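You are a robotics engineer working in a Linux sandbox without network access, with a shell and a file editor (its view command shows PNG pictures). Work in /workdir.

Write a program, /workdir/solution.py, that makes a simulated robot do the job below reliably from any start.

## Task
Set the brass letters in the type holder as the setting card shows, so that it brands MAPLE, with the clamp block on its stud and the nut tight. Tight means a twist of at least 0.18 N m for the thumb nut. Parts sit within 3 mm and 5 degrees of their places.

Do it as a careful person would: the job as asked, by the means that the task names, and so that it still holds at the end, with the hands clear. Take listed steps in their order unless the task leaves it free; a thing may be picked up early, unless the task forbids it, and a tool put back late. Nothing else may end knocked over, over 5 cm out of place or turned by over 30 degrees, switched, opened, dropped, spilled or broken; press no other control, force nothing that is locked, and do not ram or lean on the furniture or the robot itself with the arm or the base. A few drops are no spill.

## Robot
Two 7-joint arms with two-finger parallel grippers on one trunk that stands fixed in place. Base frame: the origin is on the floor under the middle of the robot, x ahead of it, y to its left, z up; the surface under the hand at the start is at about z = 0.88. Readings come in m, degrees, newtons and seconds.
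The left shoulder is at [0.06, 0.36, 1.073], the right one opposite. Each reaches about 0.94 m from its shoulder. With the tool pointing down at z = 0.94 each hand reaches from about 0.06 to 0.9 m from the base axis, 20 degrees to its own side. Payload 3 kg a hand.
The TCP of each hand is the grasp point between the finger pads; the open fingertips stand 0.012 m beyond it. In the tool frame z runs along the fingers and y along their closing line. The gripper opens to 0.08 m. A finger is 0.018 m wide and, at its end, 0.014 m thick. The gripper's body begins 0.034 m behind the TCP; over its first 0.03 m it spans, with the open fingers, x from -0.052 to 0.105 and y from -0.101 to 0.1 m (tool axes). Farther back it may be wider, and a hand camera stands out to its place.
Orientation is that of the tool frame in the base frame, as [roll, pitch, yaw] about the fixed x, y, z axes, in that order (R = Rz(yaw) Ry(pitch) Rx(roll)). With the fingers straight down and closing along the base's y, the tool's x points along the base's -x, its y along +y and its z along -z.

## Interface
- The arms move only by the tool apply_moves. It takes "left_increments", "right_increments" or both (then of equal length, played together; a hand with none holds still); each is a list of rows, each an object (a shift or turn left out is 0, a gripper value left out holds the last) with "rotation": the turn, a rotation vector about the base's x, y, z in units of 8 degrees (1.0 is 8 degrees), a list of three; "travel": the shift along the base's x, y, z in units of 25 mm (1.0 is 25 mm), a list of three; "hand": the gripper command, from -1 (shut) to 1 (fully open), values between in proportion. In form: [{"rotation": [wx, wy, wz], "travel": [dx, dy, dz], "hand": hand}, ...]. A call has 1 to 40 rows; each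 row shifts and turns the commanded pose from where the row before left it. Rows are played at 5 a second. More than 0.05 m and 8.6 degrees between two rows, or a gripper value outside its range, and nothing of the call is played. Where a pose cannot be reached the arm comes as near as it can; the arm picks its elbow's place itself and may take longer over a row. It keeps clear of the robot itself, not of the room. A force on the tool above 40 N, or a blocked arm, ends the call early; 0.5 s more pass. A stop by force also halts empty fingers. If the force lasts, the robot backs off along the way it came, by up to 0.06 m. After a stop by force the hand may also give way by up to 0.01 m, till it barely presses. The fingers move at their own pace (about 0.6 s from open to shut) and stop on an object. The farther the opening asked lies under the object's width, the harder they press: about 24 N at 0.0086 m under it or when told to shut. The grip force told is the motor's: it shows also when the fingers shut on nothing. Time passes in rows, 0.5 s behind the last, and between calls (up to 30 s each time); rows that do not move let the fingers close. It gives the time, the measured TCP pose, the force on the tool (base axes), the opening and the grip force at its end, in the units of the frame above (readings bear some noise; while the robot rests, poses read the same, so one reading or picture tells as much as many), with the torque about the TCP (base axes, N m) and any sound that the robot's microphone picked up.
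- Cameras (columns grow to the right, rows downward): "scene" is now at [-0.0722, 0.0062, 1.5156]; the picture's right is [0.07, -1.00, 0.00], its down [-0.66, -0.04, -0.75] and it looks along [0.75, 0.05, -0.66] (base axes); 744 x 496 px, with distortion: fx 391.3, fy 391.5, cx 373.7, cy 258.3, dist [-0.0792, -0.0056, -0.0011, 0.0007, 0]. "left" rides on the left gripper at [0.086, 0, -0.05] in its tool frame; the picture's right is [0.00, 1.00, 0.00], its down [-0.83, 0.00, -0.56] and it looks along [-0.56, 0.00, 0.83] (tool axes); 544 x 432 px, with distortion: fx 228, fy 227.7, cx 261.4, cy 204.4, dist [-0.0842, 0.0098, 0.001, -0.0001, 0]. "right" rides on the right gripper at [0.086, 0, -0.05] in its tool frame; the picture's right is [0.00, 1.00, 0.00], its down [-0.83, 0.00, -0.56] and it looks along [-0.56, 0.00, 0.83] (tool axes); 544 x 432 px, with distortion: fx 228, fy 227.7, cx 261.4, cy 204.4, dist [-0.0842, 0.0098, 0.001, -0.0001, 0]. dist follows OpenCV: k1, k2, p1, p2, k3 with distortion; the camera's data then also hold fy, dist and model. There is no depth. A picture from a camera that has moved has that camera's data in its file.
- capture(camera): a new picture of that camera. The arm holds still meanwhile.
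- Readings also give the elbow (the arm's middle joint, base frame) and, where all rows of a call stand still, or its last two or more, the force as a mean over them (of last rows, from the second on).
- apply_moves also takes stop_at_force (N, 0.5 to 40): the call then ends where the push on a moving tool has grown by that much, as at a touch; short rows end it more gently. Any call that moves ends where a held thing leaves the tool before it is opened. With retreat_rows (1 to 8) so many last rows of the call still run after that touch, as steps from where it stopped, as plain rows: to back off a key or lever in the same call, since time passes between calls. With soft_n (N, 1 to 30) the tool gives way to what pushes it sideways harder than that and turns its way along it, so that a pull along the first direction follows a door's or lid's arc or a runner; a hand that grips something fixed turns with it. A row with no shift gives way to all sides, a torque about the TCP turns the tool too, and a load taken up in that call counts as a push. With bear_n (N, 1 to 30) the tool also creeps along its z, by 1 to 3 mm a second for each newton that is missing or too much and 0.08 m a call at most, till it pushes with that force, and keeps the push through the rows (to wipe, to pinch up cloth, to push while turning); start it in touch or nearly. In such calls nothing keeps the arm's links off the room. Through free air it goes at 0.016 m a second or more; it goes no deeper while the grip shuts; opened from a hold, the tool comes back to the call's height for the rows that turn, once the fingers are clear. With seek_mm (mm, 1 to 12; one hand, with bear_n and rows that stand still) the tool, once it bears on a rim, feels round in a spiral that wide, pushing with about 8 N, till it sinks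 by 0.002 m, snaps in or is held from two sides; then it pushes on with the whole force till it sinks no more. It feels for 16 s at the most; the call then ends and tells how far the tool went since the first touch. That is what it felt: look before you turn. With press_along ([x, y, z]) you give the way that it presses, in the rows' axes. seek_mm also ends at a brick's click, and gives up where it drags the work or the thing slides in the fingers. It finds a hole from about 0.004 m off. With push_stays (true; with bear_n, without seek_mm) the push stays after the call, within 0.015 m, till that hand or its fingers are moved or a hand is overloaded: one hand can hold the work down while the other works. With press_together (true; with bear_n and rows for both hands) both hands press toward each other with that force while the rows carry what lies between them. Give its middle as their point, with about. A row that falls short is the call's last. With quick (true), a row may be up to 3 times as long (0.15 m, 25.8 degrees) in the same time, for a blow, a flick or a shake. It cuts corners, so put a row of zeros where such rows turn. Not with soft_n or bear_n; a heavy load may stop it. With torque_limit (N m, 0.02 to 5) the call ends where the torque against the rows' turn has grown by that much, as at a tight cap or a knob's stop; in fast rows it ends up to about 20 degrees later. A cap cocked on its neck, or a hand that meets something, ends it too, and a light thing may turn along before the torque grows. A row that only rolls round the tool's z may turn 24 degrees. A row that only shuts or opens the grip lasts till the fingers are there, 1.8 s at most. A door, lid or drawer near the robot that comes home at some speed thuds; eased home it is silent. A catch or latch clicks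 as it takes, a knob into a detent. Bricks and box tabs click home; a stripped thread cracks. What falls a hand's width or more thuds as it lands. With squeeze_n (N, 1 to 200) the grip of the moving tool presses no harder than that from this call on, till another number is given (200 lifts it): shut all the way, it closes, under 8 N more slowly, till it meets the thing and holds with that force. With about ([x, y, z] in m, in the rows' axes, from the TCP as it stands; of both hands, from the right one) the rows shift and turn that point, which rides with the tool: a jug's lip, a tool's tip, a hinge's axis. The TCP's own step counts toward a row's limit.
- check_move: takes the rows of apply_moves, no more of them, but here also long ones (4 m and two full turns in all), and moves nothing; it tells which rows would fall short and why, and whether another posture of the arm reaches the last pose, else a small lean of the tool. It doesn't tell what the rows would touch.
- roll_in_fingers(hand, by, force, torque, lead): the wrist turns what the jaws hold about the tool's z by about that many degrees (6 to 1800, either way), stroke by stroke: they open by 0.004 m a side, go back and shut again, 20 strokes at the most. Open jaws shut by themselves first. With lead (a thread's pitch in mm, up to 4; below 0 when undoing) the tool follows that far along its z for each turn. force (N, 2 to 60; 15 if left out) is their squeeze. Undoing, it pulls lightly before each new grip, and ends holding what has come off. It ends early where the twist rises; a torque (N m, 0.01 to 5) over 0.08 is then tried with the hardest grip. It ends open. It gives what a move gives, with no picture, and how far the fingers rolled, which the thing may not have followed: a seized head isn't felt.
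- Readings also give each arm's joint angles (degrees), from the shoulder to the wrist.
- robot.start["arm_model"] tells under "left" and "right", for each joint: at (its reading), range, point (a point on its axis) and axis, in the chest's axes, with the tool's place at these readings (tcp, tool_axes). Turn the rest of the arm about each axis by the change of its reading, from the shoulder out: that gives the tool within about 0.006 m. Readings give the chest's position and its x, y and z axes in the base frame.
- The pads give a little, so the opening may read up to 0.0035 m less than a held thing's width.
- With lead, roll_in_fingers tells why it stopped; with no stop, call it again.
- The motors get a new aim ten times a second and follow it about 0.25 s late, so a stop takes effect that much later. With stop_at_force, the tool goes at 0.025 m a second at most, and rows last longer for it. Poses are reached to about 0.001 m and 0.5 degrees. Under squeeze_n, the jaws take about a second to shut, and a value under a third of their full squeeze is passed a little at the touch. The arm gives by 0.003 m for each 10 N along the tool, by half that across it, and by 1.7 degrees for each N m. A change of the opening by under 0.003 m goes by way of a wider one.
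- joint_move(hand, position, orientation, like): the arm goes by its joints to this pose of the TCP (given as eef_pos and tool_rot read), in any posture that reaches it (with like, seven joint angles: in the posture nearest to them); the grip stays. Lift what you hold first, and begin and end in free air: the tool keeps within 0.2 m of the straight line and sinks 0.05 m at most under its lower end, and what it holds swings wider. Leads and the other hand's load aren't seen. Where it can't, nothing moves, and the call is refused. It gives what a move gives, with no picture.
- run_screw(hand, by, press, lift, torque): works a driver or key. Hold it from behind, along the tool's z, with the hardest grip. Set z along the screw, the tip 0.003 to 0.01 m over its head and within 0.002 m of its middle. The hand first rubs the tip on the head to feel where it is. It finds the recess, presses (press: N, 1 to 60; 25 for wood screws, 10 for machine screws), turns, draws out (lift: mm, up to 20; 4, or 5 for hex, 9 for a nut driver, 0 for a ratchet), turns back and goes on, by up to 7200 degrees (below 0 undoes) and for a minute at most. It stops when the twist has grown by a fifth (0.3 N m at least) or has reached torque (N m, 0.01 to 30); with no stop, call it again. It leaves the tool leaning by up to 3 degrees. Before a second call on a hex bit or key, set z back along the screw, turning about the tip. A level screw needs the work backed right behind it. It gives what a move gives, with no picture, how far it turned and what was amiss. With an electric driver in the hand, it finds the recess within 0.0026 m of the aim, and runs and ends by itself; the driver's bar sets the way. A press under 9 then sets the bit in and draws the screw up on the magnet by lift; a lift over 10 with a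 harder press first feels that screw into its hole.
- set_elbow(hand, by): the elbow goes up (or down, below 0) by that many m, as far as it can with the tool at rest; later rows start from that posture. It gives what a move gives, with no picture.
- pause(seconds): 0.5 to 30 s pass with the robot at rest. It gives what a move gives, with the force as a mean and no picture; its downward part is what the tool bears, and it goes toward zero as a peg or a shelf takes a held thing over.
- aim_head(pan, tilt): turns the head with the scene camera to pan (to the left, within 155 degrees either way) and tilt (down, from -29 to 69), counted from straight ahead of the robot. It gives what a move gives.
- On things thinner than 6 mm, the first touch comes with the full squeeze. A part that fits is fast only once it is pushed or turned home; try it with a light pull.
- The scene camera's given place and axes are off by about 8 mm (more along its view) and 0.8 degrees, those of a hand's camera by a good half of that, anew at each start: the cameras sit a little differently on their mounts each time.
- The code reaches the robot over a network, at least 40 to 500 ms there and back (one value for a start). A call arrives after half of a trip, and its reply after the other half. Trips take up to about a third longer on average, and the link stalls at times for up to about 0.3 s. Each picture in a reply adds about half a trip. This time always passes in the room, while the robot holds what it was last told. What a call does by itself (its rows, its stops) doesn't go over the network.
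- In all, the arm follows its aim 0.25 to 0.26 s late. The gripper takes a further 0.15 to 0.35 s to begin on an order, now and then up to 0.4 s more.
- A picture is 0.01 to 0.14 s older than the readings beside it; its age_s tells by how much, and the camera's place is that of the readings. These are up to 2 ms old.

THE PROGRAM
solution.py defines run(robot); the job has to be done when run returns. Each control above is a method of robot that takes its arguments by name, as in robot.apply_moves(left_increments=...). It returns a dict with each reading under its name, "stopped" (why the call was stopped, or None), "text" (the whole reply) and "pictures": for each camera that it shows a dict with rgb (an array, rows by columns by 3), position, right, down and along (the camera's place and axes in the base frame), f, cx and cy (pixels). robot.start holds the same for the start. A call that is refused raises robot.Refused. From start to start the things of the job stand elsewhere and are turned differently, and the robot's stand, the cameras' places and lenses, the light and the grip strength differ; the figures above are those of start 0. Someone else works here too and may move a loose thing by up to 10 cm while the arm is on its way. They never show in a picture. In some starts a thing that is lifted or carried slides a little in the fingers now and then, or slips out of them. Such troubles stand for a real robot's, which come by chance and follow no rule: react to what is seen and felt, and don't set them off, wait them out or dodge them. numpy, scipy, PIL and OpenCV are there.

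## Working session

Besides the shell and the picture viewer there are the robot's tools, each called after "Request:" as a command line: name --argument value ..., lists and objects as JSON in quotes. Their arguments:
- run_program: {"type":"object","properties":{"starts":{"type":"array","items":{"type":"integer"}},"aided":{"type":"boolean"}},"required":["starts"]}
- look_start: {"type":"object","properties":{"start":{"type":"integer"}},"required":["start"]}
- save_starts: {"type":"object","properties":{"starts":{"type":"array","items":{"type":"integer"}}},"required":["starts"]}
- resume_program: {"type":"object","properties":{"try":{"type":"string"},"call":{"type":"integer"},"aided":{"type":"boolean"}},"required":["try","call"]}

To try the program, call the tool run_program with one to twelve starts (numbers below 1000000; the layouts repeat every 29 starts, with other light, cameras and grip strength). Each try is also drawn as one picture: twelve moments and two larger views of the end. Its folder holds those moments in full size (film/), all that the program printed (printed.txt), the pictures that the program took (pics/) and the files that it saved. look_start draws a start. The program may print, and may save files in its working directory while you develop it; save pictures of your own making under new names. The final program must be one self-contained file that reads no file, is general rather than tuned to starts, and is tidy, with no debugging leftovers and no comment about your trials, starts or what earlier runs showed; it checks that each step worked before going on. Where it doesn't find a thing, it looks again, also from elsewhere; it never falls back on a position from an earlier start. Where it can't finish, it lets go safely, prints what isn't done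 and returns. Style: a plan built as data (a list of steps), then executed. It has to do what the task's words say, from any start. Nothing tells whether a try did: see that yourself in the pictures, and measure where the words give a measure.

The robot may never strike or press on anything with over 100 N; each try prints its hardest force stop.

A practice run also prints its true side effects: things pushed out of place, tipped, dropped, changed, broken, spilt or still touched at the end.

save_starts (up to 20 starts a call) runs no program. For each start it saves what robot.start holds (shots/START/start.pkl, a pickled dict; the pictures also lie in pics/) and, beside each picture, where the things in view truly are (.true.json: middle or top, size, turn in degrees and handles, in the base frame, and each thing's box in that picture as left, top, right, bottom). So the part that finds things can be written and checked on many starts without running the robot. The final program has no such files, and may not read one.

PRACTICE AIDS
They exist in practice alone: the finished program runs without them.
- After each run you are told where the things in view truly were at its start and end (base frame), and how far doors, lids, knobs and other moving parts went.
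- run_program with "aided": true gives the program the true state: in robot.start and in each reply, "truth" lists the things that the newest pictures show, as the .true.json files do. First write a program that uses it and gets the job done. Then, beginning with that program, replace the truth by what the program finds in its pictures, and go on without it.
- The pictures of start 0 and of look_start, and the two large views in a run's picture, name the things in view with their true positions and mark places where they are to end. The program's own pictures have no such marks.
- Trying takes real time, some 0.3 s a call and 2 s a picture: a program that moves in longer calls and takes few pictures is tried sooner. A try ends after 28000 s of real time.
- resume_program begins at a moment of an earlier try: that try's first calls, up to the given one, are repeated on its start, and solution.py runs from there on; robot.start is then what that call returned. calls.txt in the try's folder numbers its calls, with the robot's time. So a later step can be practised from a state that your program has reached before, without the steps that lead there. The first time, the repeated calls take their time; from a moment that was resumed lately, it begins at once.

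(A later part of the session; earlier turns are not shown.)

View /workdir/v/a.png

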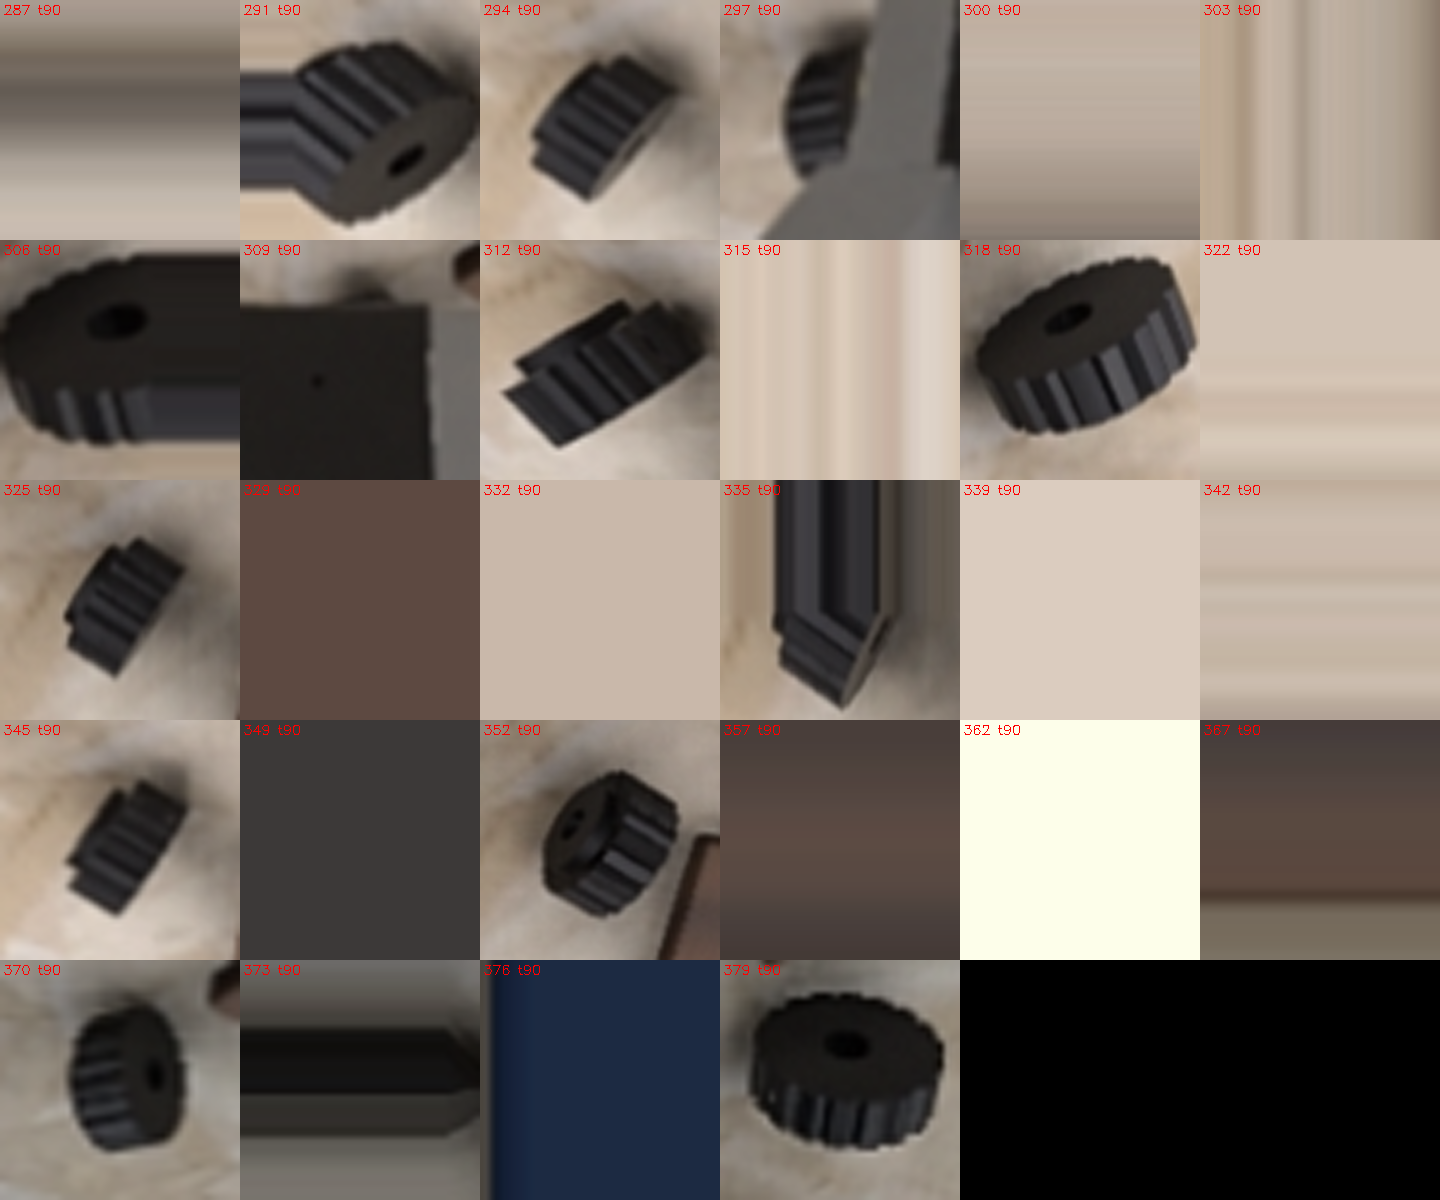

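```bash
cd /workdir; ls; wc -l src/*.py; cat mk.sh; cat dev/wrap.py
```

```text
crop.py
dev
mk.sh
mont.py
pics
runs
shots
solution.py
src
start0
summ.py
tile.py
tr.sh
v
  144 src/a_head.py
  133 src/b_view.py
  393 src/c_find.py
  200 src/d_bench.py
  335 src/e_hand.py
  234 src/f_grasp.py
  530 src/g_job.py
 1969 total
#!/bin/sh
cd /workdir; cat src/*.py > solution.py; [ "$1" = final ] || cat dev/wrap.py >> solution.py; python -c "import ast;ast.parse(open('solution.py').read())"; wc -l solution.py


# ================= practice wrapper (not part of the final program)
import pickle as _pk, time as _tm, traceback as _tb
_run = run
class _Rec:
    def __init__(s, r):
        s.r = r; s.Refused = r.Refused; s.start = {k: v for k, v in r.start.items() if k != 'truth'}
        s.f = open('rec.pkl', 'wb'); _pk.dump(r.start, s.f); s.t = open('trace.txt', 'w'); s.clock = 0; s.n = 0; s.truth = {}; s.see(r.start)
        s.first = dict(s.truth)
    def see(s, reply):
        for t in reply.get('truth') or []: s.truth[t['name']] = t
    def log(s, *a): print(f'{s.n:3d} {s.clock:4.0f}', *a, file=s.t, flush=True)
    def __getattr__(s, name):
        def call(**kw):
            s.n += 1
            try: reply = getattr(s.r, name)(**kw)
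            except s.Refused as e:
                _pk.dump((name, kw, str(e)), s.f); s.log(name, 'REFUSED', e); raise
            _pk.dump((name, kw, reply), s.f); s.f.flush(); s.clock = reply.get('clock', s.clock); s.see(reply)
            h = kw.get('hand') or kw.get('camera') or ('left' if 'left_increments' in kw else 'right')
            o = {k: v for k, v in kw.items() if 'increments' not in k and k not in ('hand', 'camera')}
            if name == 'check_move': s.log('   check', h, reply['text'][:150].replace('\n', ' '))
            elif name == 'capture': s.log('   capture', h)
            else:
                extra = [l for l in reply['text'].split('\n') if l.startswith(('fingers rolled', 'the ' + h, 'sound', 'heard'))]
                s.log('   ', name[:5], h[0], len(kw.get(h + '_increments', [])), o or '', reply[h + '_eef_pos'], reply[h + '_tool_rot'], 'F', reply[h + '_contact_force'], 'M', reply[h + '_moment'][2],
                      'w', reply[h + '_gripper_width'], reply[h + '_grasp_force'], (reply['stopped'] or '')[:90], reply.get('sound') or '', *extra)
            return {k: v for k, v in reply.items() if k != 'truth'}
        return call
def _short(a):
    if isinstance(a, Thing): return f'{a.name}{np.round(a.foot, 4).tolist()} {a.yaw:.1f} s{a.score:.2f}/{a.sight:.2f}' + (f' {np.round(np.array(a.size)*1000,1)} face={a.face}' if a.name in ('block', 'stray') else '')
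    if isinstance(a, Pose): return f'P{np.round(a.point, 4).tolist()} {a.yaw:.0f} {a.tilt:.0f}'
    if isinstance(a, Move): return f'<{a.arm.side} {_short(a.grasp.thing)} {_short(a.grasp.pose)} o{a.grasp.opening:.3f} -> {_short(a.place)} c{a.cost:.1f} {"shift" if a.result else "seat"}>'
    if isinstance(a, np.ndarray): return str(np.round(a, 4).tolist())
    if isinstance(a, (list, tuple)): return '[' + ', '.join(map(_short, a)) + ']'
    if isinstance(a, (Arm, View)): return getattr(a, 'side', 'view')
    if isinstance(a, float): return f'{a:.4f}'
    return str(a)[:60]
def _trace(rec, cls, names):
    for name in names.split():
        if hasattr(cls, name):
            def f(self, *a, _g=getattr(cls, name), _n=name, **k):
                rec.log('>', _n, *map(_short, a)); rec.owner = self if cls is Job else getattr(rec, 'owner', None)
                try: r = _g(self, *a, **k)
                except Mishap as e: rec.log('!', _n, e); raise
                if _n == 'take_in': r2 = self.bench.loose
                elif _n == 'follow_holder': r2 = self.holder
                elif _n == 'check_row': r2 = self.bench.seated
                elif _n == 'map_fixtures': r2 = [self.holder] + self.fixtures
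                elif _n == 'calibrate': r2 = a[0].camera_error
                else: r2 = r
                if r2 is not None: rec.log('<', _n, _short(r2))
                return r
            setattr(cls, name, f)
def run(robot):
    rec = _Rec(robot); t0 = _tm.process_time()
    _trace(rec, Job, 'calibrate take_in examine rummage locate choose confirm put_down bring_over in_hand check_row recover look_at_holder')
    _trace(rec, Bench, 'follow_holder map_fixtures')
    _snap = Arm.snap
    def snap(arm, *a, **k):
        v = _snap(arm, *a, **k)
        if arm.load and rec.truth:
            pose, _ = arm.measured(); pose.yaw = arm.measured()[0].yaw; t = arm.load.thing
            exp = pose.to_base(arm.load.pose.to_own(t.to_base(up(t.size[2] / 2 + .001 * (t.name in WIDTH)))))
            tt = min(rec.truth.values(), key=lambda q: np.linalg.norm(np.array(q['centre']) - exp))
            d = pose.to_own(np.array(tt['centre'])) - pose.to_own(exp)
            rec.log('HELD', t.name, np.round(d * 1000, 1), 'tilt', tt.get('tilt'))
            if np.linalg.norm(d) > .002 or tt.get('tilt', 0) > 3: print('held', rec.n, t.name, np.round(d * 1000, 1), 'tilt', tt.get('tilt'))
        return v
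    Arm.snap = snap
    _stroke = Job.stroke; rec.nuts = []; rec.strokes = 0
    def stroke(job, arm, torque):
        r = _stroke(job, arm, torque); rec.strokes += 1
        if rec.truth and (r or torque > PROOF or 20 < rec.strokes < 24): _snap(arm); rec.nuts.append(f"{'!' * r}{rec.truth['thumb nut']['yaw'] - rec.truth['type holder']['yaw']:.0f}")
        return r
    Job.stroke = stroke
    try: _run(rec)
    except Exception: print(_tb.format_exc()[-900:])
    if rec.truth:
        print('nut yaw', rec.strokes, *rec.nuts[-9:])
        h = rec.truth['type holder']; H = Thing('holder', np.array([*h['centre'][:2], TABLE]), h['yaw']); out = []
        for n in HOME:
            t = rec.truth.get({'clamp': 'clamp block', 'nut': 'thumb nut'}.get(n, f'letter {n.lower()} type'))
            if t: out.append(f"{n}{np.round((H.to_own([*t['centre'][:2], t['foot_top_z'][0]]) - [HOME[n], 0, RAIL if n == 'nut' else FLOOR]) * 1000).astype(int).tolist()}".replace(' ', ''))
        print('last seen', *out)
    print(f'calls {rec.n} clock {rec.clock:.0f} cpu {_tm.process_time()-t0:.0f}')

# ---- drop injection
import os as _os
_DROPS, _SEED = 0, 5
_run2 = run
def run(robot):
    seed = int(abs(robot.start['left_eef_pos'][0] * 1e4 + robot.start['right_eef_pos'][1] * 1e5)) + _SEED
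    rng = np.random.default_rng(seed)
    todo = set(rng.choice(list(HOME), _DROPS, replace=False)) if isinstance(_DROPS, int) else set(_DROPS); state = dict(on=False)
    _go, _bring = Arm.go, Job.bring_over
    def bring(job, *a):
        state['on'] = True
        try: return _bring(job, *a)
        finally: state['on'] = False
    def go(arm, *poses, **k):
        if state['on'] and arm.load and len(poses) > 1 and arm.load.thing.name in todo:
            todo.discard(arm.load.thing.name)
            keep = [p for p in poses if span(p.point, poses[-1].point) > rng.uniform(0, .06)] or poses[:1]
            _go(arm, *keep, **k); print('DROP', arm.load.thing.name, arm.robot.n, round(span(keep[-1].point, poses[-1].point), 3))
            arm.play([dict(hand=(arm.width + .006) / WIDE * 2 - 1), {}, {}]); arm.play([dict(hand=-1), {}, {}])
            arm.origin = arm.pose.point
            raise Mishap('dropped')
        return _go(arm, *poses, **k)
    Arm.go, Job.bring_over = go, bring
    _run2(robot)
```

```bash
cd /workdir; cat src/a_head.py src/b_view.py
```

```text
"""Set the brass letters in the type holder to brand MAPLE, clamp them and tighten the thumb nut.

Lengths are in metres and angles in degrees.  Every thing has its own frame, with the origin in
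the middle of its foot.  The holder's x runs from the closed end of its channel to the stud.
"""
from collections import Counter
from contextlib import suppress
from dataclasses import dataclass, replace
from functools import cached_property, lru_cache, partial
from itertools import accumulate, chain, combinations, dropwhile, product

import cv2
import numpy as np
from scipy.optimize import least_squares, minimize
from scipy.spatial.transform import Rotation

# ---------------------------------------------------------------- the things

WORD = "MAPLE"
ROW = WORD[::-1]                    # a brand prints mirrored: the last letter goes in first
TABLE = 0.88

WIDTH = dict(A=.020, E=.016, H=.019, L=.015, M=.023, P=.017, S=.018)
DEPTH, BODY, RELIEF = .022, .025, .002
STROKES = dict(                     # the mirrored faces, as polylines in a box from -1 to 1
    A=[[(-1, -1), (0, 1), (1, -1)], [(-.65, -.3), (.65, -.3)]],
    E=[[(-1, 1), (1, 1), (1, -1), (-1, -1)], [(1, 0), (-.65, 0)]],
    H=[[(-1, 1), (-1, -1)], [(1, 1), (1, -1)], [(-1, 0), (1, 0)]],
    L=[[(1, 1), (1, -1), (-1, -1)]],
    M=[[(-1, -1), (-1, 1), (0, -.3), (1, 1), (1, -1)]],
    P=[[(1, -1), (1, 1), (-.4, 1), (-1, .65), (-1, .2), (-.4, -.1), (1, -.1)]],
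    S=[[(-1, .7), (-.5, 1), (.5, 1), (1, .7), (1, .3), (-1, -.3), (-1, -.7), (-.5, -1), (.5, -1),
        (1, -.7)]])

BASE, FLOOR, RAIL = .012, .022, .034            # heights of the holder's parts
WALL, STUD, STUD_TOP = -.0725, .0535, .046      # the channel's closed end and the stud
CLAMP_HOLE = .0095                              # along the clamp block's x
COLLAR = (.009, .004)                           # the radius and the height of the collar under the nut
SIZE = dict(holder=(.170, .072, BASE), board=(.330, .050, .008), card=(.150, .087, .002),
            vice=(.170, .130, .022), scale=(.170, .220, .020),
            clamp=(.047, .022, .012), nut=(.026, .026, .014),
            **{letter: (width, DEPTH, BODY) for letter, width in WIDTH.items()})
HOME = dict({letter: WALL + sum(map(WIDTH.get, ROW[:index])) + WIDTH[letter] / 2
             for index, letter in enumerate(ROW)}, clamp=STUD - CLAMP_HOLE, nut=STUD)      # along the holder's x
CHANNEL = (-.080, .080, -.019, .019, BASE, RAIL)
SOLIDS = dict(                                  # boxes (x0, x1, y0, y1, z0, z1) beside the main one
    holder=[(-.080, .080, -.019, -.0115, BASE, RAIL), (-.080, .080, .0115, .019, BASE, RAIL),
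            (-.080, WALL, -.019, .019, BASE, RAIL), (-.080, .080, -.019, .019, BASE, FLOOR),
            (STUD - .0025, STUD + .0025, -.0025, .0025, FLOOR, STUD_TOP)],
    card=[(-.076, .076, y, .040, 0, y + .062) for y in (-.046, -.032, -.018, -.004, .010, .024)],
    vice=[(-.042, .040, -.125, .068, 0, .080), (-.079, .076, -.105, -.022, .05, .127),
          (-.100, .100, -.145, -.120, .03, .060)])


class Mishap(Exception):
    """Something went otherwise than meant; the step is tried again from a new look."""


class Unreached(Mishap):
    """An arm fell short of a pose."""


def heading(angle):
    return np.array([np.cos(np.radians(angle)), np.sin(np.radians(angle)), 0.])


def bearing(vector):
    return np.degrees(np.arctan2(vector[1], vector[0]))


def wrap(angle, period=360):
    return (angle + period / 2) % period - period / 2


def span(a, b):
    """The distance between two points, seen from above."""
    return float(np.hypot(a[0] - b[0], a[1] - b[1]))


def unit(vectors):
    return vectors / np.linalg.norm(vectors, axis=-1, keepdims=True)


def up(height):
    return np.array([0., 0., height])


def corners(box):
    return np.array(list(product(box[0:2], box[2:4], box[4:6])), float)


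@dataclass(eq=False)
class Thing:
    """A thing on the bench.  A letter whose face is not turned up is named "block"; the box round
    a part that has fallen awry is named "stray"."""
    name: str
    foot: np.ndarray
    yaw: float
    size: tuple = None
    score: float = 0.
    sight: float = 1.               # how far and how much aslant it was seen: small is good
    face: bool = False              # a block's side at its x is the one to be turned up

    def __post_init__(self):
        self.size = SIZE[self.name] if self.size is None else self.size

    @property
    def axes(self):
        c, s, _ = heading(self.yaw)
        return np.array([[c, -s, 0], [s, c, 0], [0, 0, 1]])

    @property
    def middle(self):
        return self.to_base(up(self.size[2] / 2))

    def to_base(self, points):
        return np.asarray(points, float) @ self.axes.T + self.foot

    def to_own(self, points):
        return (np.asarray(points, float) - self.foot) @ self.axes

    def shifted(self, dx, dy, dyaw=0.):
        return replace(self, foot=self.to_base([dx, dy, 0]), yaw=self.yaw + dyaw)

    def body(self):
        """The corners of the main body, in its own frame."""
        x, y, z = self.size
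        if self.name == "nut":
            return np.array([heading(a) * x / 2 + up(h) for a in range(0, 360, 20) for h in (0, z)])
        return corners((-x / 2, x / 2, -y / 2, y / 2, 0, z))

    def solids(self):
        """Convex parts, as corners in the base frame, that together hold the whole thing."""
        parts = [self.body()] + [corners(box) for box in SOLIDS.get(self.name, [])]
        if self.name in WIDTH:
            parts[0] = parts[0] * [1, 1, 1 + RELIEF / BODY]
        if self.face:
            parts[0][parts[0][:, 0] > 0, 0] += RELIEF
        return [self.to_base(part) for part in parts]


def solids_of(things):
    return [solid for thing in things for solid in thing.solids()]


# ---------------------------------------------------------------- pictures

def ramp(values, low, high):
    return np.clip((values - low) / (high - low), 0, 1).astype(np.float32)


def read(image, pixels):
    """An image's values at a table of pixels; NaN outside it."""
    return cv2.remap(image, np.float32(pixels), None, cv2.INTER_LINEAR, borderValue=np.nan)


def white(logs):
    """The colour of the bench top, which is most of what is bright and pale among some pixels.
    Colours are logarithms, and their hues the steps from blue to green and from red to blue."""
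    def hue(colour):
        return colour[..., [1, 2]] - colour[..., [2, 0]]

    usual = np.array([.09, -.1])
    for slack in ((.22, .4), .15):
        pale = logs[(abs(hue(logs) - usual) < slack).all(1)]
        pale = pale if len(pale) > 100 else logs
        colour = np.median(pale[pale[:, 1] >= np.median(pale[:, 1])], 0)
        usual = hue(colour)
    return colour


class View:
    """A picture with its camera.  `hidden` are convex parts of the robot that stand in it."""

    def __init__(self, picture, hidden=()):
        self.rgb = np.asarray(picture["rgb"], np.uint8)
        self.origin = np.array(picture["position"], float)
        axes = np.array([picture["right"], picture["down"], picture["along"]], float).T
        self.axes = Rotation.from_matrix(axes).as_matrix()
        self.focal = np.array([picture["f"], picture.get("fy", picture["f"])], float)
        self.centre = np.array([picture["cx"], picture["cy"]], float)
        self.dist = np.array(picture.get("dist", np.zeros(5)), float)
        self.hand = self.mask(hidden, 5)

    def correct(self, error):
        self.origin = self.origin + self.axes @ error[:3]
        self.axes = self.axes @ Rotation.from_rotvec(error[3:]).as_matrix()

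    def project(self, points):
        """The pixels of points; far outside the picture for those that the lens does not cover."""
        local = (np.asarray(points, float) - self.origin) @ self.axes
        depth = np.maximum(local[..., 2], np.hypot(local[..., 0], local[..., 1]) / 4)
        x, y = local[..., 0] / depth, local[..., 1] / depth
        k1, k2, p1, p2, k3 = self.dist
        r = np.minimum(x * x + y * y, 3.)
        gain = 1 + r * (k1 + r * (k2 + r * k3))
        bent = np.stack([x * gain + 2 * p1 * x * y + p2 * (r + 2 * x * x),
                         y * gain + 2 * p2 * x * y + p1 * (r + 2 * y * y)], -1)
        return bent * self.focal + self.centre

    def rays(self, pixels):
        """The directions of pixels, in the camera's own axes."""
        bent = (np.asarray(pixels, float) - self.centre) / self.focal
        flat = cv2.undistortPointsIter(bent.reshape(-1, 1, 2), np.eye(3), self.dist, None, None,
                                       (3, 40, 1e-9)).reshape(-1, 2)
        return np.c_[flat, np.ones(len(flat))]

    def sample(self, image, points):
        return read(image, self.project(points))

    def through(self, point, z):
        """Where the line of sight through a point meets the level z."""
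        line = point - self.origin
        return self.origin + line * (z - self.origin[2]) / line[2]

    def sight(self, point):
        """The camera's distance from a point, counted larger where it looks at it aslant."""
        line = self.origin - point
        return float(line @ line / max(line[2], 1e-3))

    def outline(self, solid):
        """The outline of a convex solid in the picture, its edges bent by the lens."""
        flat = (solid - self.origin) @ self.axes
        flat = flat[:, :2] / np.maximum(flat[:, 2:], 1e-3)
        ring = solid[cv2.convexHull(flat.astype(np.float32), returnPoints=False)[:, 0]]
        shares = np.arange(8)[:, None] / 8
        edges = ring[:, None] + (np.roll(ring, -1, 0) - ring)[:, None] * shares
        return self.project(edges.reshape(-1, 3))

    def mask(self, solids, grow=0):
        """The pixels that the solids cover."""
        image = np.zeros(self.rgb.shape[:2], np.uint8)
        for solid in solids:
            cv2.fillPoly(image, [np.int32(self.outline(solid) * 16)], 1, shift=4)
        return cv2.dilate(image, disc(grow)) > 0

    @cached_property
    def cues(self):
        """How much each pixel looks like each material, taking the bench top as white."""
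        logs = np.log(cv2.GaussianBlur(self.rgb.astype(np.float32), (0, 0), .6) + 8)
        red, green, blue = np.moveaxis(logs - white(logs[:int(.6 * len(logs)):3, ::3].reshape(-1, 3)), -1, 0)
        yellow, cold = green - blue, blue - red
        dim, brass = ramp(green, -.35, -.65), ramp(yellow, .06, .26)
        grey = ramp(cold, .04, .16) * ramp(cold, .6, .45)
        light, rich = np.exp((red + green) / 2), ramp(yellow, .2, .4)
        cues = dict(light=light, brass=brass, rich=rich, ink=ramp(light, .45, .3) * (1 - rich),
                    iron=grey * dim, steel=grey * (1 - dim), blue=ramp(cold, .4, .7),
                    dull=ramp(green, -.15, -.4) * ramp(yellow, .35, .15) * ramp(cold, .6, .45),
                    wood=dim * (1 - brass) * ramp(red - green, .03, .08),
                    bare=ramp(abs(yellow), .15, .09) * ramp(abs(cold), .2, .12))
        return {name: np.where(self.hand, np.nan, cue).astype(np.float32) for name, cue in cues.items()}

    def slopes(self, blur):
        """How the brightness and the hue change along the rows and down the columns, per pixel."""
        logs = np.log(self.rgb.astype(np.float32) + 8)
        both = cv2.GaussianBlur(np.dstack([logs[..., :2].mean(2), logs[..., 1] - logs[..., 2]]), (0, 0), blur)
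        return np.where(self.hand[..., None], np.float32(np.nan), np.dstack(np.gradient(both, axis=(1, 0))))

    def cue(self, name, without=()):
        """A cue, blanked (NaN) where the hand or the given solids stand in the picture."""
        return np.where(self.mask(without, 2), np.float32(np.nan), self.cues[name])

    def shows(self, thing):
        return bool(np.isfinite(self.sample(self.cues["light"], thing.solids()[0][None])).all())


@lru_cache(None)
def disc(radius):
    return cv2.getStructuringElement(cv2.MORPH_ELLIPSE, (2 * radius + 1, 2 * radius + 1))


def lattice(centre, yaw, half_x, half_y, step):
    """Level points around a centre: columns run along the yaw, rows across it."""
    x = np.arange(-round(half_x / step), round(half_x / step) + 1) * step
    y = np.arange(-round(half_y / step), round(half_y / step) + 1) * step
    return centre + x[None, :, None] * heading(yaw) + y[:, None, None] * heading(yaw + 90)
```

```bash
cd /workdir; cat src/c_find.py
```

```text
# ---------------------------------------------------------------- finding things in pictures

CUE = dict(holder="brass", base="iron", board="wood", card="brass", vice="blue", scale="steel", clamp="steel",
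           nut="iron", block="brass", **dict.fromkeys(WIDTH, "brass"))
LETTER_SURE, PART_SURE, BLOCK_SURE, STRAY_SURE = .75, .45, .58, .68    # least scores of a fit that is believed
CARD_FRAME = np.array([(x, y, z) for x in (-.07, .07) for y, z in ((-.037, .011), (-.014, .034))])


def coloured(thing):
    """The corners of that convex part of a thing which has the colour of its cue."""
    body = thing.body()
    if thing.name in ("clamp", "nut"):
        body = body[body[:, 2] > 0]
    special = dict(holder=corners(CHANNEL), card=CARD_FRAME, vice=body * [1, 1, .55])
    return special.get(thing.name, body)


def contrast(thing, views, images, reach):
    """The step of the cue across a thing's outline, at points all round it; NaN where hidden."""
    solid, steps = thing.to_base(coloured(thing)), []
    for view, image in zip(views, images):
        ring = view.outline(solid)
        ring = np.vstack([ring, ring[:1]])
        way = np.r_[0, np.cumsum(np.hypot(*np.diff(ring, axis=0).T))]
        even = np.linspace(0, way[-1], 120 if thing.size[0] < .1 else 360, endpoint=False)
        ring = np.c_[np.interp(even, way, ring[:, 0]), np.interp(even, way, ring[:, 1])]
        along = np.roll(ring, -1, 0) - np.roll(ring, 1, 0)
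        outward = along[:, ::-1] * [1, -1] / (np.hypot(*along.T)[:, None] + 1e-9)
        offsets = np.array([-1, -.6, -.25, .25, .6, 1]) * reach
        values = read(image, ring[:, None] + outward[:, None] * offsets[:, None])
        steps.append(values[:, :3].mean(1) - values[:, 3:].mean(1))
    return np.concatenate(steps)


def climb(score, steps):
    """The changes, of about the size of the steps, that make a score greatest."""
    count = len(steps)
    best = minimize(lambda x: -score(x * steps), np.zeros(count), method="Nelder-Mead", options=dict(
        initial_simplex=np.vstack([np.zeros(count), np.eye(count)]) - 1 / (count + 1),
        xatol=.02, fatol=1e-3, maxfev=90 * count))
    return best.x * steps


def fit_outline(thing, views, without=(), reaches=(6, 2), vary=Thing.shifted, steps=None):
    """Move a thing till its outline lies on the edges of its colour, from coarse to fine."""
    images = [view.cue(CUE[thing.name], without) for view in views]
    steps = np.array(steps or (.0006, .0006, .07 / thing.size[0]))
    for reach in reaches:
        def score(change):
            return np.nansum(contrast(vary(thing, *change), views, images, reach)) / 120
        thing = vary(thing, *climb(lambda c: score(c) - 2e-4 * np.sum((c / steps) ** 2), steps * reach))
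    seen = contrast(thing, views, images, 3)
    return replace(thing, score=float(np.nansum(seen) / max(np.isfinite(seen).sum(), .35 * len(seen))),
                   sight=min(view.sight(thing.middle) for view in views))


def mosaic(views, images, points):
    """The mean of the images at points, over the views that show them; NaN where none does."""
    values = np.array([view.sample(image, points) for view, image in zip(views, images)])
    count = np.isfinite(values).sum(0)
    return np.where(count, np.nansum(values, 0) / np.maximum(count, 1), np.nan).astype(np.float32)


def patches(name, views, centre, radius, count, without=(), yaws=None):
    """Rough poses at which the pictures hold a patch of that thing's colour, size and shape."""
    part = coloured(Thing(name, np.zeros(3), 0))
    middle, extent = (part.min(0) + part.max(0)) / 2, np.ptp(part, axis=0)[:2]
    step = .004 if extent[0] > .1 else .002
    inner = tuple(int(e / step) | 1 for e in extent)
    outer = tuple(n + 6 for n in inner)
    share = np.prod(inner) / np.prod(outer)
    images = [view.cue(CUE[name], without) for view in views]
    found = []
    for yaw in yaws or range(0, 180, dict(nut=180, clamp=15).get(name, 5)):
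        points = lattice(np.r_[centre[:2], TABLE + middle[2]], yaw, radius, radius, step)
        level = np.nan_to_num(mosaic(views, images, points), nan=.15)
        level = cv2.morphologyEx(level, cv2.MORPH_CLOSE, disc(4 if name == "card" else 2))
        inside = cv2.blur(level, inner)
        score = inside - (cv2.blur(level, outer) - share * inside) / (1 - share)
        peaks = (score == cv2.dilate(score, disc(5))) & (score > .25)
        found += [Thing(name, np.r_[point[:2], TABLE], yaw, score=float(value))
                  for point, value in zip(points[peaks], score[peaks]) if span(point, centre) < radius]
    best = []
    for thing in sorted(found, key=lambda t: -t.score):
        if len(best) < count and all(span(thing.foot, b.foot) > extent[0] / 2 for b in best):
            best.append(thing)
    return best


def facing(thing):
    """A thing that looks the same both ways round, turned so that its y leads away from the robot."""
    return thing if thing.axes[:, 1] @ thing.foot > 0 else replace(thing, yaw=wrap(thing.yaw + 180))


def darkness(thing, views, rows):
    """How dark grey the pictures show the darkest of some rows of points of a thing."""
    values = mosaic(views, [view.cues["iron"] for view in views], thing.to_base(rows))
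    return float(np.nan_to_num(values).mean(1).max())


def find_holder(views, centre, radius):
    """The brass channel with the dark base along its sides, or None."""
    ledges = [[(x, y, BASE) for x in np.linspace(-.07, .07, 15)] for y in (-.028, .028)]
    fits = [fit_outline(facing(rough), views) for rough in patches("holder", views, centre, radius, 6)]
    fits = [replace(fit, score=min(fit.score, darkness(fit, views, ledges))) for fit in fits]
    return max((fit for fit in fits if fit.score > .4), key=lambda t: t.score, default=None)


def stud_ahead(holder, views):
    """The holder turned so that its x points to the end of the channel where the stud stands."""
    def stud(h):
        head = lattice(h.to_base([STUD, 0, STUD_TOP - .003]), h.yaw, .002, .002, .001)
        return 1 - np.nan_to_num(mosaic(views, [v.cues["brass"] for v in views], head), nan=1).mean()
    return max((holder, replace(holder, yaw=wrap(holder.yaw + 180))), key=stud)


def find_fixture(name, views, holder):
    """The board, the card, the vice or the scale, which stand near the holder and roughly square to it; or None."""
    printed_nut = [[(x, -.0255, .0225) for x in np.linspace(.041, .053, 5)]]
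    fits, yaws = [], [holder.yaw + turn for turn in range(-40, 41, 5)]
    for rough in patches(name, views, holder.foot, .42, 6 if name == "card" else 2, holder.solids(), yaws):
        rough = rough.shifted(0, -coloured(rough)[:, 1].mean())
        fit = fit_outline(rough, views, holder.solids(), (12, 6, 3))
        if fit.score > .15 and (name != "card" or darkness(fit, views, printed_nut) > .3):
            fits.append(fit)
    return max(fits, key=lambda t: t.score, default=None)


@lru_cache(None)
def glyph(letter, step):
    """A letter's face as the pictures show it: 1 on the brass, 0 on the strokes."""
    fine = 1e-4
    half = np.array([round((size / 2 - .001) / step) for size in (WIDTH[letter], DEPTH)])
    scale = round(step / fine)
    image = np.full((2 * half[::-1] + 1) * scale, 255, np.uint8)
    for stroke in STROKES[letter]:
        line = np.array(stroke) * [WIDTH[letter] / 2 - .0035, .0075] / fine + (half + .5) * scale - .5
        cv2.polylines(image, [np.int32(np.round(line))], False, 0, 27)
    image = cv2.GaussianBlur(np.float32(image) / 255, (0, 0), 5)
    return cv2.resize(image, tuple(2 * half + 1), interpolation=cv2.INTER_AREA)


def face_points(letter, step=.0005):
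    rows, columns = glyph(letter.name, step).shape
    return letter.to_base(lattice(up(BODY + RELIEF / 2), 0, columns // 2 * step, rows // 2 * step, step))


def likeness(letter, view):
    """How well the picture shows this letter's face at its pose, from -1 to 1."""
    seen, model = view.sample(view.cues["light"], face_points(letter)), glyph(letter.name, .0005)
    shown = np.isfinite(seen)
    if shown.mean() < .7:
        return 0.
    seen, model = seen[shown] - seen[shown].mean(), model[shown] - model[shown].mean()
    return float(seen @ model / (np.linalg.norm(seen) * np.linalg.norm(model) + 1e-9))


def fit_face(letter, view, vary=Thing.shifted, steps=(.001, .001, 4)):
    letter = vary(letter, *climb(lambda c: likeness(vary(letter, *c), view), np.array(steps)))
    brass = view.sample(view.cues["brass"], face_points(letter))[glyph(letter.name, .0005) > .9]
    score = likeness(letter, view) * min(1., 2 * float(np.nan_to_num(brass, nan=.5).mean()))
    return replace(letter, score=score, sight=view.sight(letter.middle))


def read_faces(view, foot, radius, names=tuple(WIDTH)):
    """The standing letters that fit best within a radius of this foot."""
    step, tries = .0008, {}
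    for yaw in range(0, 360, 10):
        points = lattice(foot + up(BODY + RELIEF / 2), yaw, radius + .011, radius + .011, step)
        seen = np.nan_to_num(view.sample(view.cues["light"], points), nan=.8)
        for name in names:
            model = glyph(name, step)
            _, score, _, (column, row) = cv2.minMaxLoc(cv2.matchTemplate(seen, model, cv2.TM_CCOEFF_NORMED))
            if name not in tries or score > tries[name].score:
                at = points[row + model.shape[0] // 2, column + model.shape[1] // 2]
                tries[name] = Thing(name, np.r_[at[:2], foot[2]], wrap(yaw), score=score)
    best = sorted(tries.values(), key=lambda t: -t.score)[:3]
    return [fit_face(letter, view) for letter in best if letter.score > max(.6, best[0].score - .12)]


def stands_out(letter, view, brass):
    """Whether the brass ends where this letter's body ends, as far as that is to be seen."""
    steps = contrast(letter, [view], [brass], 3)
    return np.nansum(steps) >= .3 * np.isfinite(steps).sum()


def resized(block, dx, dy, dyaw, *growth):
    size = np.array(block.size) + np.r_[growth, np.zeros(3 - len(growth))]
    return replace(block.shifted(dx, dy, dyaw), size=tuple(np.clip(size, .014, .028)))


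def fit_block(foot, views, without):
    """The brass box of about a letter's size that fits the pictures best near this foot."""
    rough = [fit_outline(Thing("block", foot, yaw, (.022, .021, .020)), views, without, (5,))
             for yaw in (0, 30, 60)]
    steps = (.0006, .0006, 3, .001, .001) + (.001,) * (len(views) > 1)
    return fit_outline(max(rough, key=lambda t: t.score), views, without, (4, 2), resized, steps)


def engraving(block, views):
    """The share of black strokes on the side at a block's x; None where no view shows that side."""
    x, y, z = block.size
    side = block.to_base([[(x / 2 + .001, across, high) for across in np.linspace(.003 - y / 2, y / 2 - .003, 15)]
                          for high in np.linspace(.003, z - .003, 15)])

    def frontal(view):
        line = view.origin - block.middle
        return line @ block.axes[:, 0] / np.linalg.norm(line)

    view = max(views, key=frontal)
    ink = view.sample(view.cues["ink"], side)
    return float(ink.mean()) if frontal(view) > .33 and np.isfinite(ink).all() else None


def turned_to_face(block, views):
    """The block with its x pointing to the side to be turned up, where the views tell which: the side
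    that bears its face or, if it stands on its face, a narrow one."""
    x, y, z = block.size
    ways = [replace(block, yaw=wrap(block.yaw + 90 * k), size=(y, x, z) if k % 2 else (x, y, z), face=True)
            for k in range(4)]
    ways = [(engraving(way, views), way) for way in ways if way.size[0] > max(x, y) - .0035]
    seen = [(share, way) for share, way in ways if share is not None and share > .18]
    unseen = [way for share, way in ways if share is None]
    if seen or len(unseen) == 1 and z < BODY - .001:
        way = max(seen, key=lambda pair: pair[0])[1] if seen else unseen[0]
        return replace(way, size=(BODY, *way.size[1:]))
    return max((way for _, way in ways), key=lambda way: way.size[0]) if z > BODY - .001 else block


def brass_spots(view, without):
    """The middles of the letter-sized brass patches in a view, the richest in colour first."""
    points = lattice(np.r_[view.origin[:2], TABLE + .018], 0, .3, .3, .002)
    brass, rich = (cv2.GaussianBlur(np.nan_to_num(view.sample(view.cue(name, without), points)), (0, 0), 3.5)
                   for name in ("brass", "rich"))
    level = brass + .3 * rich
    peaks = np.argwhere((level == cv2.dilate(level, disc(4))) & (brass > .4) & (rich > .08))
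    return [points[r, c] for r, c in sorted(peaks, key=lambda peak: -rich[tuple(peak)])]


def hole_depth(part, view):
    """How much darker than its rim the hole of the clamp block or the nut is, from 0 to 1."""
    hole = np.array([CLAMP_HOLE if part.name == "clamp" else 0, 0, part.size[2]])
    ring = np.array([heading(angle) for angle in range(0, 360, 20)])
    rings = part.to_base(hole + ring * np.array([.0012, .0024, .0044, .006])[:, None, None])
    light = np.nan_to_num(view.sample(view.cues["light"], rings), nan=1)
    return float(1 - light[:2].mean() / light[2:].mean())


def fit_part(part, view, without=()):
    """The clamp block or the nut fitted to the picture; the score counts its outline and its hole."""
    part = fit_outline(part, [view], without, (5, 2))
    if part.name == "nut":
        part = part.shifted(*climb(lambda c: hole_depth(part.shifted(*c), view), np.array([.002, .002])))
    else:
        part = max((part, part.shifted(0, 0, 180)), key=lambda t: hole_depth(t, view))
    return replace(part, yaw=wrap(part.yaw), score=min(part.score, 2 * hole_depth(part, view)))


def refit(thing, view, without=()):
    """A letter, the clamp block or the nut fitted anew near its pose; None if it is not there."""
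    if thing.name in WIDTH:
        fit = fit_face(thing, view)
        if fit.score < LETTER_SURE:
            fit = max([fit] + read_faces(view, thing.foot, .012, [thing.name]), key=lambda t: t.score)
        return fit if fit.score > LETTER_SURE else None
    fit = fit_part(thing, view, without)
    return fit if fit.score > .07 and hole_depth(fit, view) > .25 else None     # shade dulls its colour, not its hole


@lru_cache(None)
def wireframe(name):
    """Points on a part's edges, from its middle; the edges' directions; and the normals of the faces at them."""
    half, axes = np.array(SIZE[name]) / 2, np.eye(3)
    if name == "nut":
        rings = ((.0125, half[2], 1, 1), (.0125, COLLAR[1] - half[2], -1, 1), (COLLAR[0], -half[2], -1, 0),
                 (.0028, half[2], 1, 0), (.0028, -half[2], -1, 0))
        rows = [(heading(angle) * radius + up(z), heading(angle + 90), heading(angle) * rim, up(side))
                for radius, z, side, rim in rings for angle in range(0, 360, 20 if radius > .005 else 60)]
    else:
        rows = [((a * share + b * m + c * n) * half, a, b * m, c * n)
                for a, b, c in (np.roll(axes, k, 0) for k in range(3))
                for m, n, share in product((-1, 1), (-1, 1), (-.8, -.3, .3, .8))]
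    return np.array(rows).transpose(1, 0, 2)


def tint(name, view):
    """Where a picture has the colours of a part, seen from any side."""
    cues = ("brass", "ink") if name in WIDTH else ("steel", "dull") if name == "clamp" else ("iron", "ink")
    return sum(view.cues[cue] for cue in cues).clip(0, 1)


def edge_match(name, middles, turns, views, slopes, relief):
    """For many poses of a part, how well the pictures show its edges and its colour, from 0 to 1."""
    offsets, along, *normals = wireframe(name)[:, None] @ turns.as_matrix().transpose(0, 2, 1)
    points = middles[:, None] + offsets
    bare = relief.top(points, .002) < points[..., 2] + .002
    logs, counts = [], []
    for view, slope in zip(views, slopes):
        lines, pixels = view.origin - points, view.project(points)
        way = view.project(points + .001 * along) - pixels
        way /= np.linalg.norm(way, axis=-1, keepdims=True) + 1e-9
        right, down = np.split(read(slope, pixels), 2, -1)
        across, lengthwise = (np.linalg.norm(right * x + down * y, axis=-1)
                              for x, y in ((way[..., 1:], -way[..., :1]), (way[..., :1], way[..., 1:])))
        shown = bare & np.isfinite(across) & (np.maximum(*((lines * normal).sum(-1) for normal in normals)) > 0)
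        inner = middles[:, None] + .6 * offsets[:, ::3] + up(.002)
        colour = np.nan_to_num(view.sample(tint(name, view), inner), nan=.8).mean(1)
        counts.append(shown.sum(1) + 1e-3)
        logs.append(np.log(np.where(shown, np.clip(across - lengthwise, 0, 1), 0).sum(1) / counts[-1] * colour + .05))
    return np.exp(np.average(logs, 0, counts)) * np.minimum(1, np.sum(counts, 0) / (18 * len(views)))


def find_tumbled(name, views, centre, relief):
    """The middle, the turn and the score of the best pose of a part that lies anyhow near a point.
    Many random poses that rest on the relief are scored, and the best ones varied ever more finely."""
    random = np.random.default_rng(0)

    def resting(points, turns):
        clouds = points[:, None] + .88 * wireframe(name)[0] @ turns.as_matrix().transpose(0, 2, 1)
        return points + np.outer(relief.rise(clouds, 0) + .0012, up(1))

    spots = lattice(centre, 0, .075, .075, .002).reshape(-1, 3)
    spots[:, 2] = relief.top(spots) + min(SIZE[name]) / 2
    shares = np.nan_to_num(mosaic(views, [tint(name, view) for view in views], spots[None])[0]) ** 4 + 1e-9
    count, batch = 48000, 4000
    leans = random.uniform(0, 90, count) * random.integers(0, 2, count)
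    turns = (Rotation.from_euler("yz", np.c_[leans, random.uniform(0, 360, count)], degrees=True)
             * Rotation.create_group("O")[random.integers(0, 24, count)])
    middles = resting(random.choice(spots, count, p=shares / shares.sum()), turns)
    for blur, keep, spread in ((2.5, 400, .002), (2, 200, .0015), (1.5, 100, .001),
                               (1, 50, .0007), (1, 50, .0004), (1, 1, 0)):
        slopes = [view.slopes(blur) * blur / .06 for view in views]
        scores = np.concatenate([edge_match(name, middles[k:k + batch], turns[k:k + batch], views, slopes, relief)
                                 for k in range(0, len(middles), batch)])
        scores -= 50 * np.maximum(0, abs(middles - resting(middles, turns))[:, 2] - .002)
        best = np.repeat(np.argsort(-scores)[:keep], batch // keep)
        middles = middles[best] + random.normal(0, spread, (batch, 3))
        turns = Rotation.from_rotvec(random.normal(0, 60 * spread, (batch, 3))) * turns[best]
    return middles[0], turns[0].as_matrix(), scores.max()


def boxed(name, middle, axes):
    """The stray for a part in any pose: the level box round it, whose y is the best line for the fingers.
    It has a face where the clamp block stands on edge or the nut's top does not look upward."""
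    top = axes[:, 2]
    if name == "nut":
        yaw = bearing(top)
    else:
        yaw = bearing(axes[:, np.argmin(abs(axes[2]) - 2.5 * np.array(SIZE[name]))]) - 90
    box = Thing("stray", middle, yaw, (0, 0, 0), face=dict(nut=top[2], clamp=abs(top[2])).get(name, 1) < .4)
    points = wireframe(name)[0] if name == "nut" else Thing(name, np.zeros(3), 0).body() - up(SIZE[name][2] / 2)
    points = box.to_own(middle + points @ axes.T)
    low, high = points.min(0), points.max(0)
    return replace(box, foot=box.to_base([*(low + high)[:2] / 2, low[2]]), size=tuple(high - low))


def camera_error(views):
    """The shift and turn of a hand's camera that make its views of the bench top's grain agree."""
    sift, marks = cv2.SIFT_create(contrastThreshold=.008), []
    for view in views:
        middle = view.through(view.origin + view.axes @ [0, -.2, 1], TABLE)
        points = lattice(middle, 0, .24, .24, .0008)
        level = view.sample(view.cues["light"], points)
        shown = cv2.erode(np.uint8(np.isfinite(level)), disc(6))
        found, looks = sift.detectAndCompute(np.uint8(np.clip(np.nan_to_num(level, nan=1) * 180, 0, 255)), shown)
        if len(found) > 10:
            at = points[0, 0] + np.array([(*mark.pt, 0) for mark in found]) * .0008
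            marks.append((view, at, view.rays(view.project(at)), looks))
    pairs = []
    for (view_a, at_a, rays_a, looks_a), (view_b, at_b, rays_b, looks_b) in combinations(marks, 2):
        same = np.array([(m.queryIdx, m.trainIdx) for m, n in cv2.BFMatcher().knnMatch(looks_a, looks_b, k=2)
                         if m.distance < .7 * n.distance and span(at_a[m.queryIdx], at_b[m.trainIdx]) < .035])
        if len(same) > 5:
            pairs.append((view_a, rays_a[same[:, 0]], view_b, rays_b[same[:, 1]]))
    if len(pairs) < 4:
        raise Mishap("the hand's camera finds too little of the bench top again")

    def gaps(error):
        twist = Rotation.from_rotvec(error[3:]).as_matrix()

        def hit(view, rays):
            origin, lines = view.origin + view.axes @ error[:3], rays @ (view.axes @ twist).T
            return origin[:2] + lines[:, :2] * (TABLE - origin[2]) / lines[:, 2:]
        return np.concatenate([(hit(*pair[:2]) - hit(*pair[2:])).ravel() for pair in pairs]) * 1000

    error = np.zeros(6)
    for scale in (2, .7, .3):
        error = least_squares(gaps, error, loss="cauchy", f_scale=scale, x_scale=1e-3).x
    if np.median(abs(gaps(error))) > 1 or np.linalg.norm(error[:3]) > .045:
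        raise Mishap("the views of the hand's camera do not agree")
    return error
```

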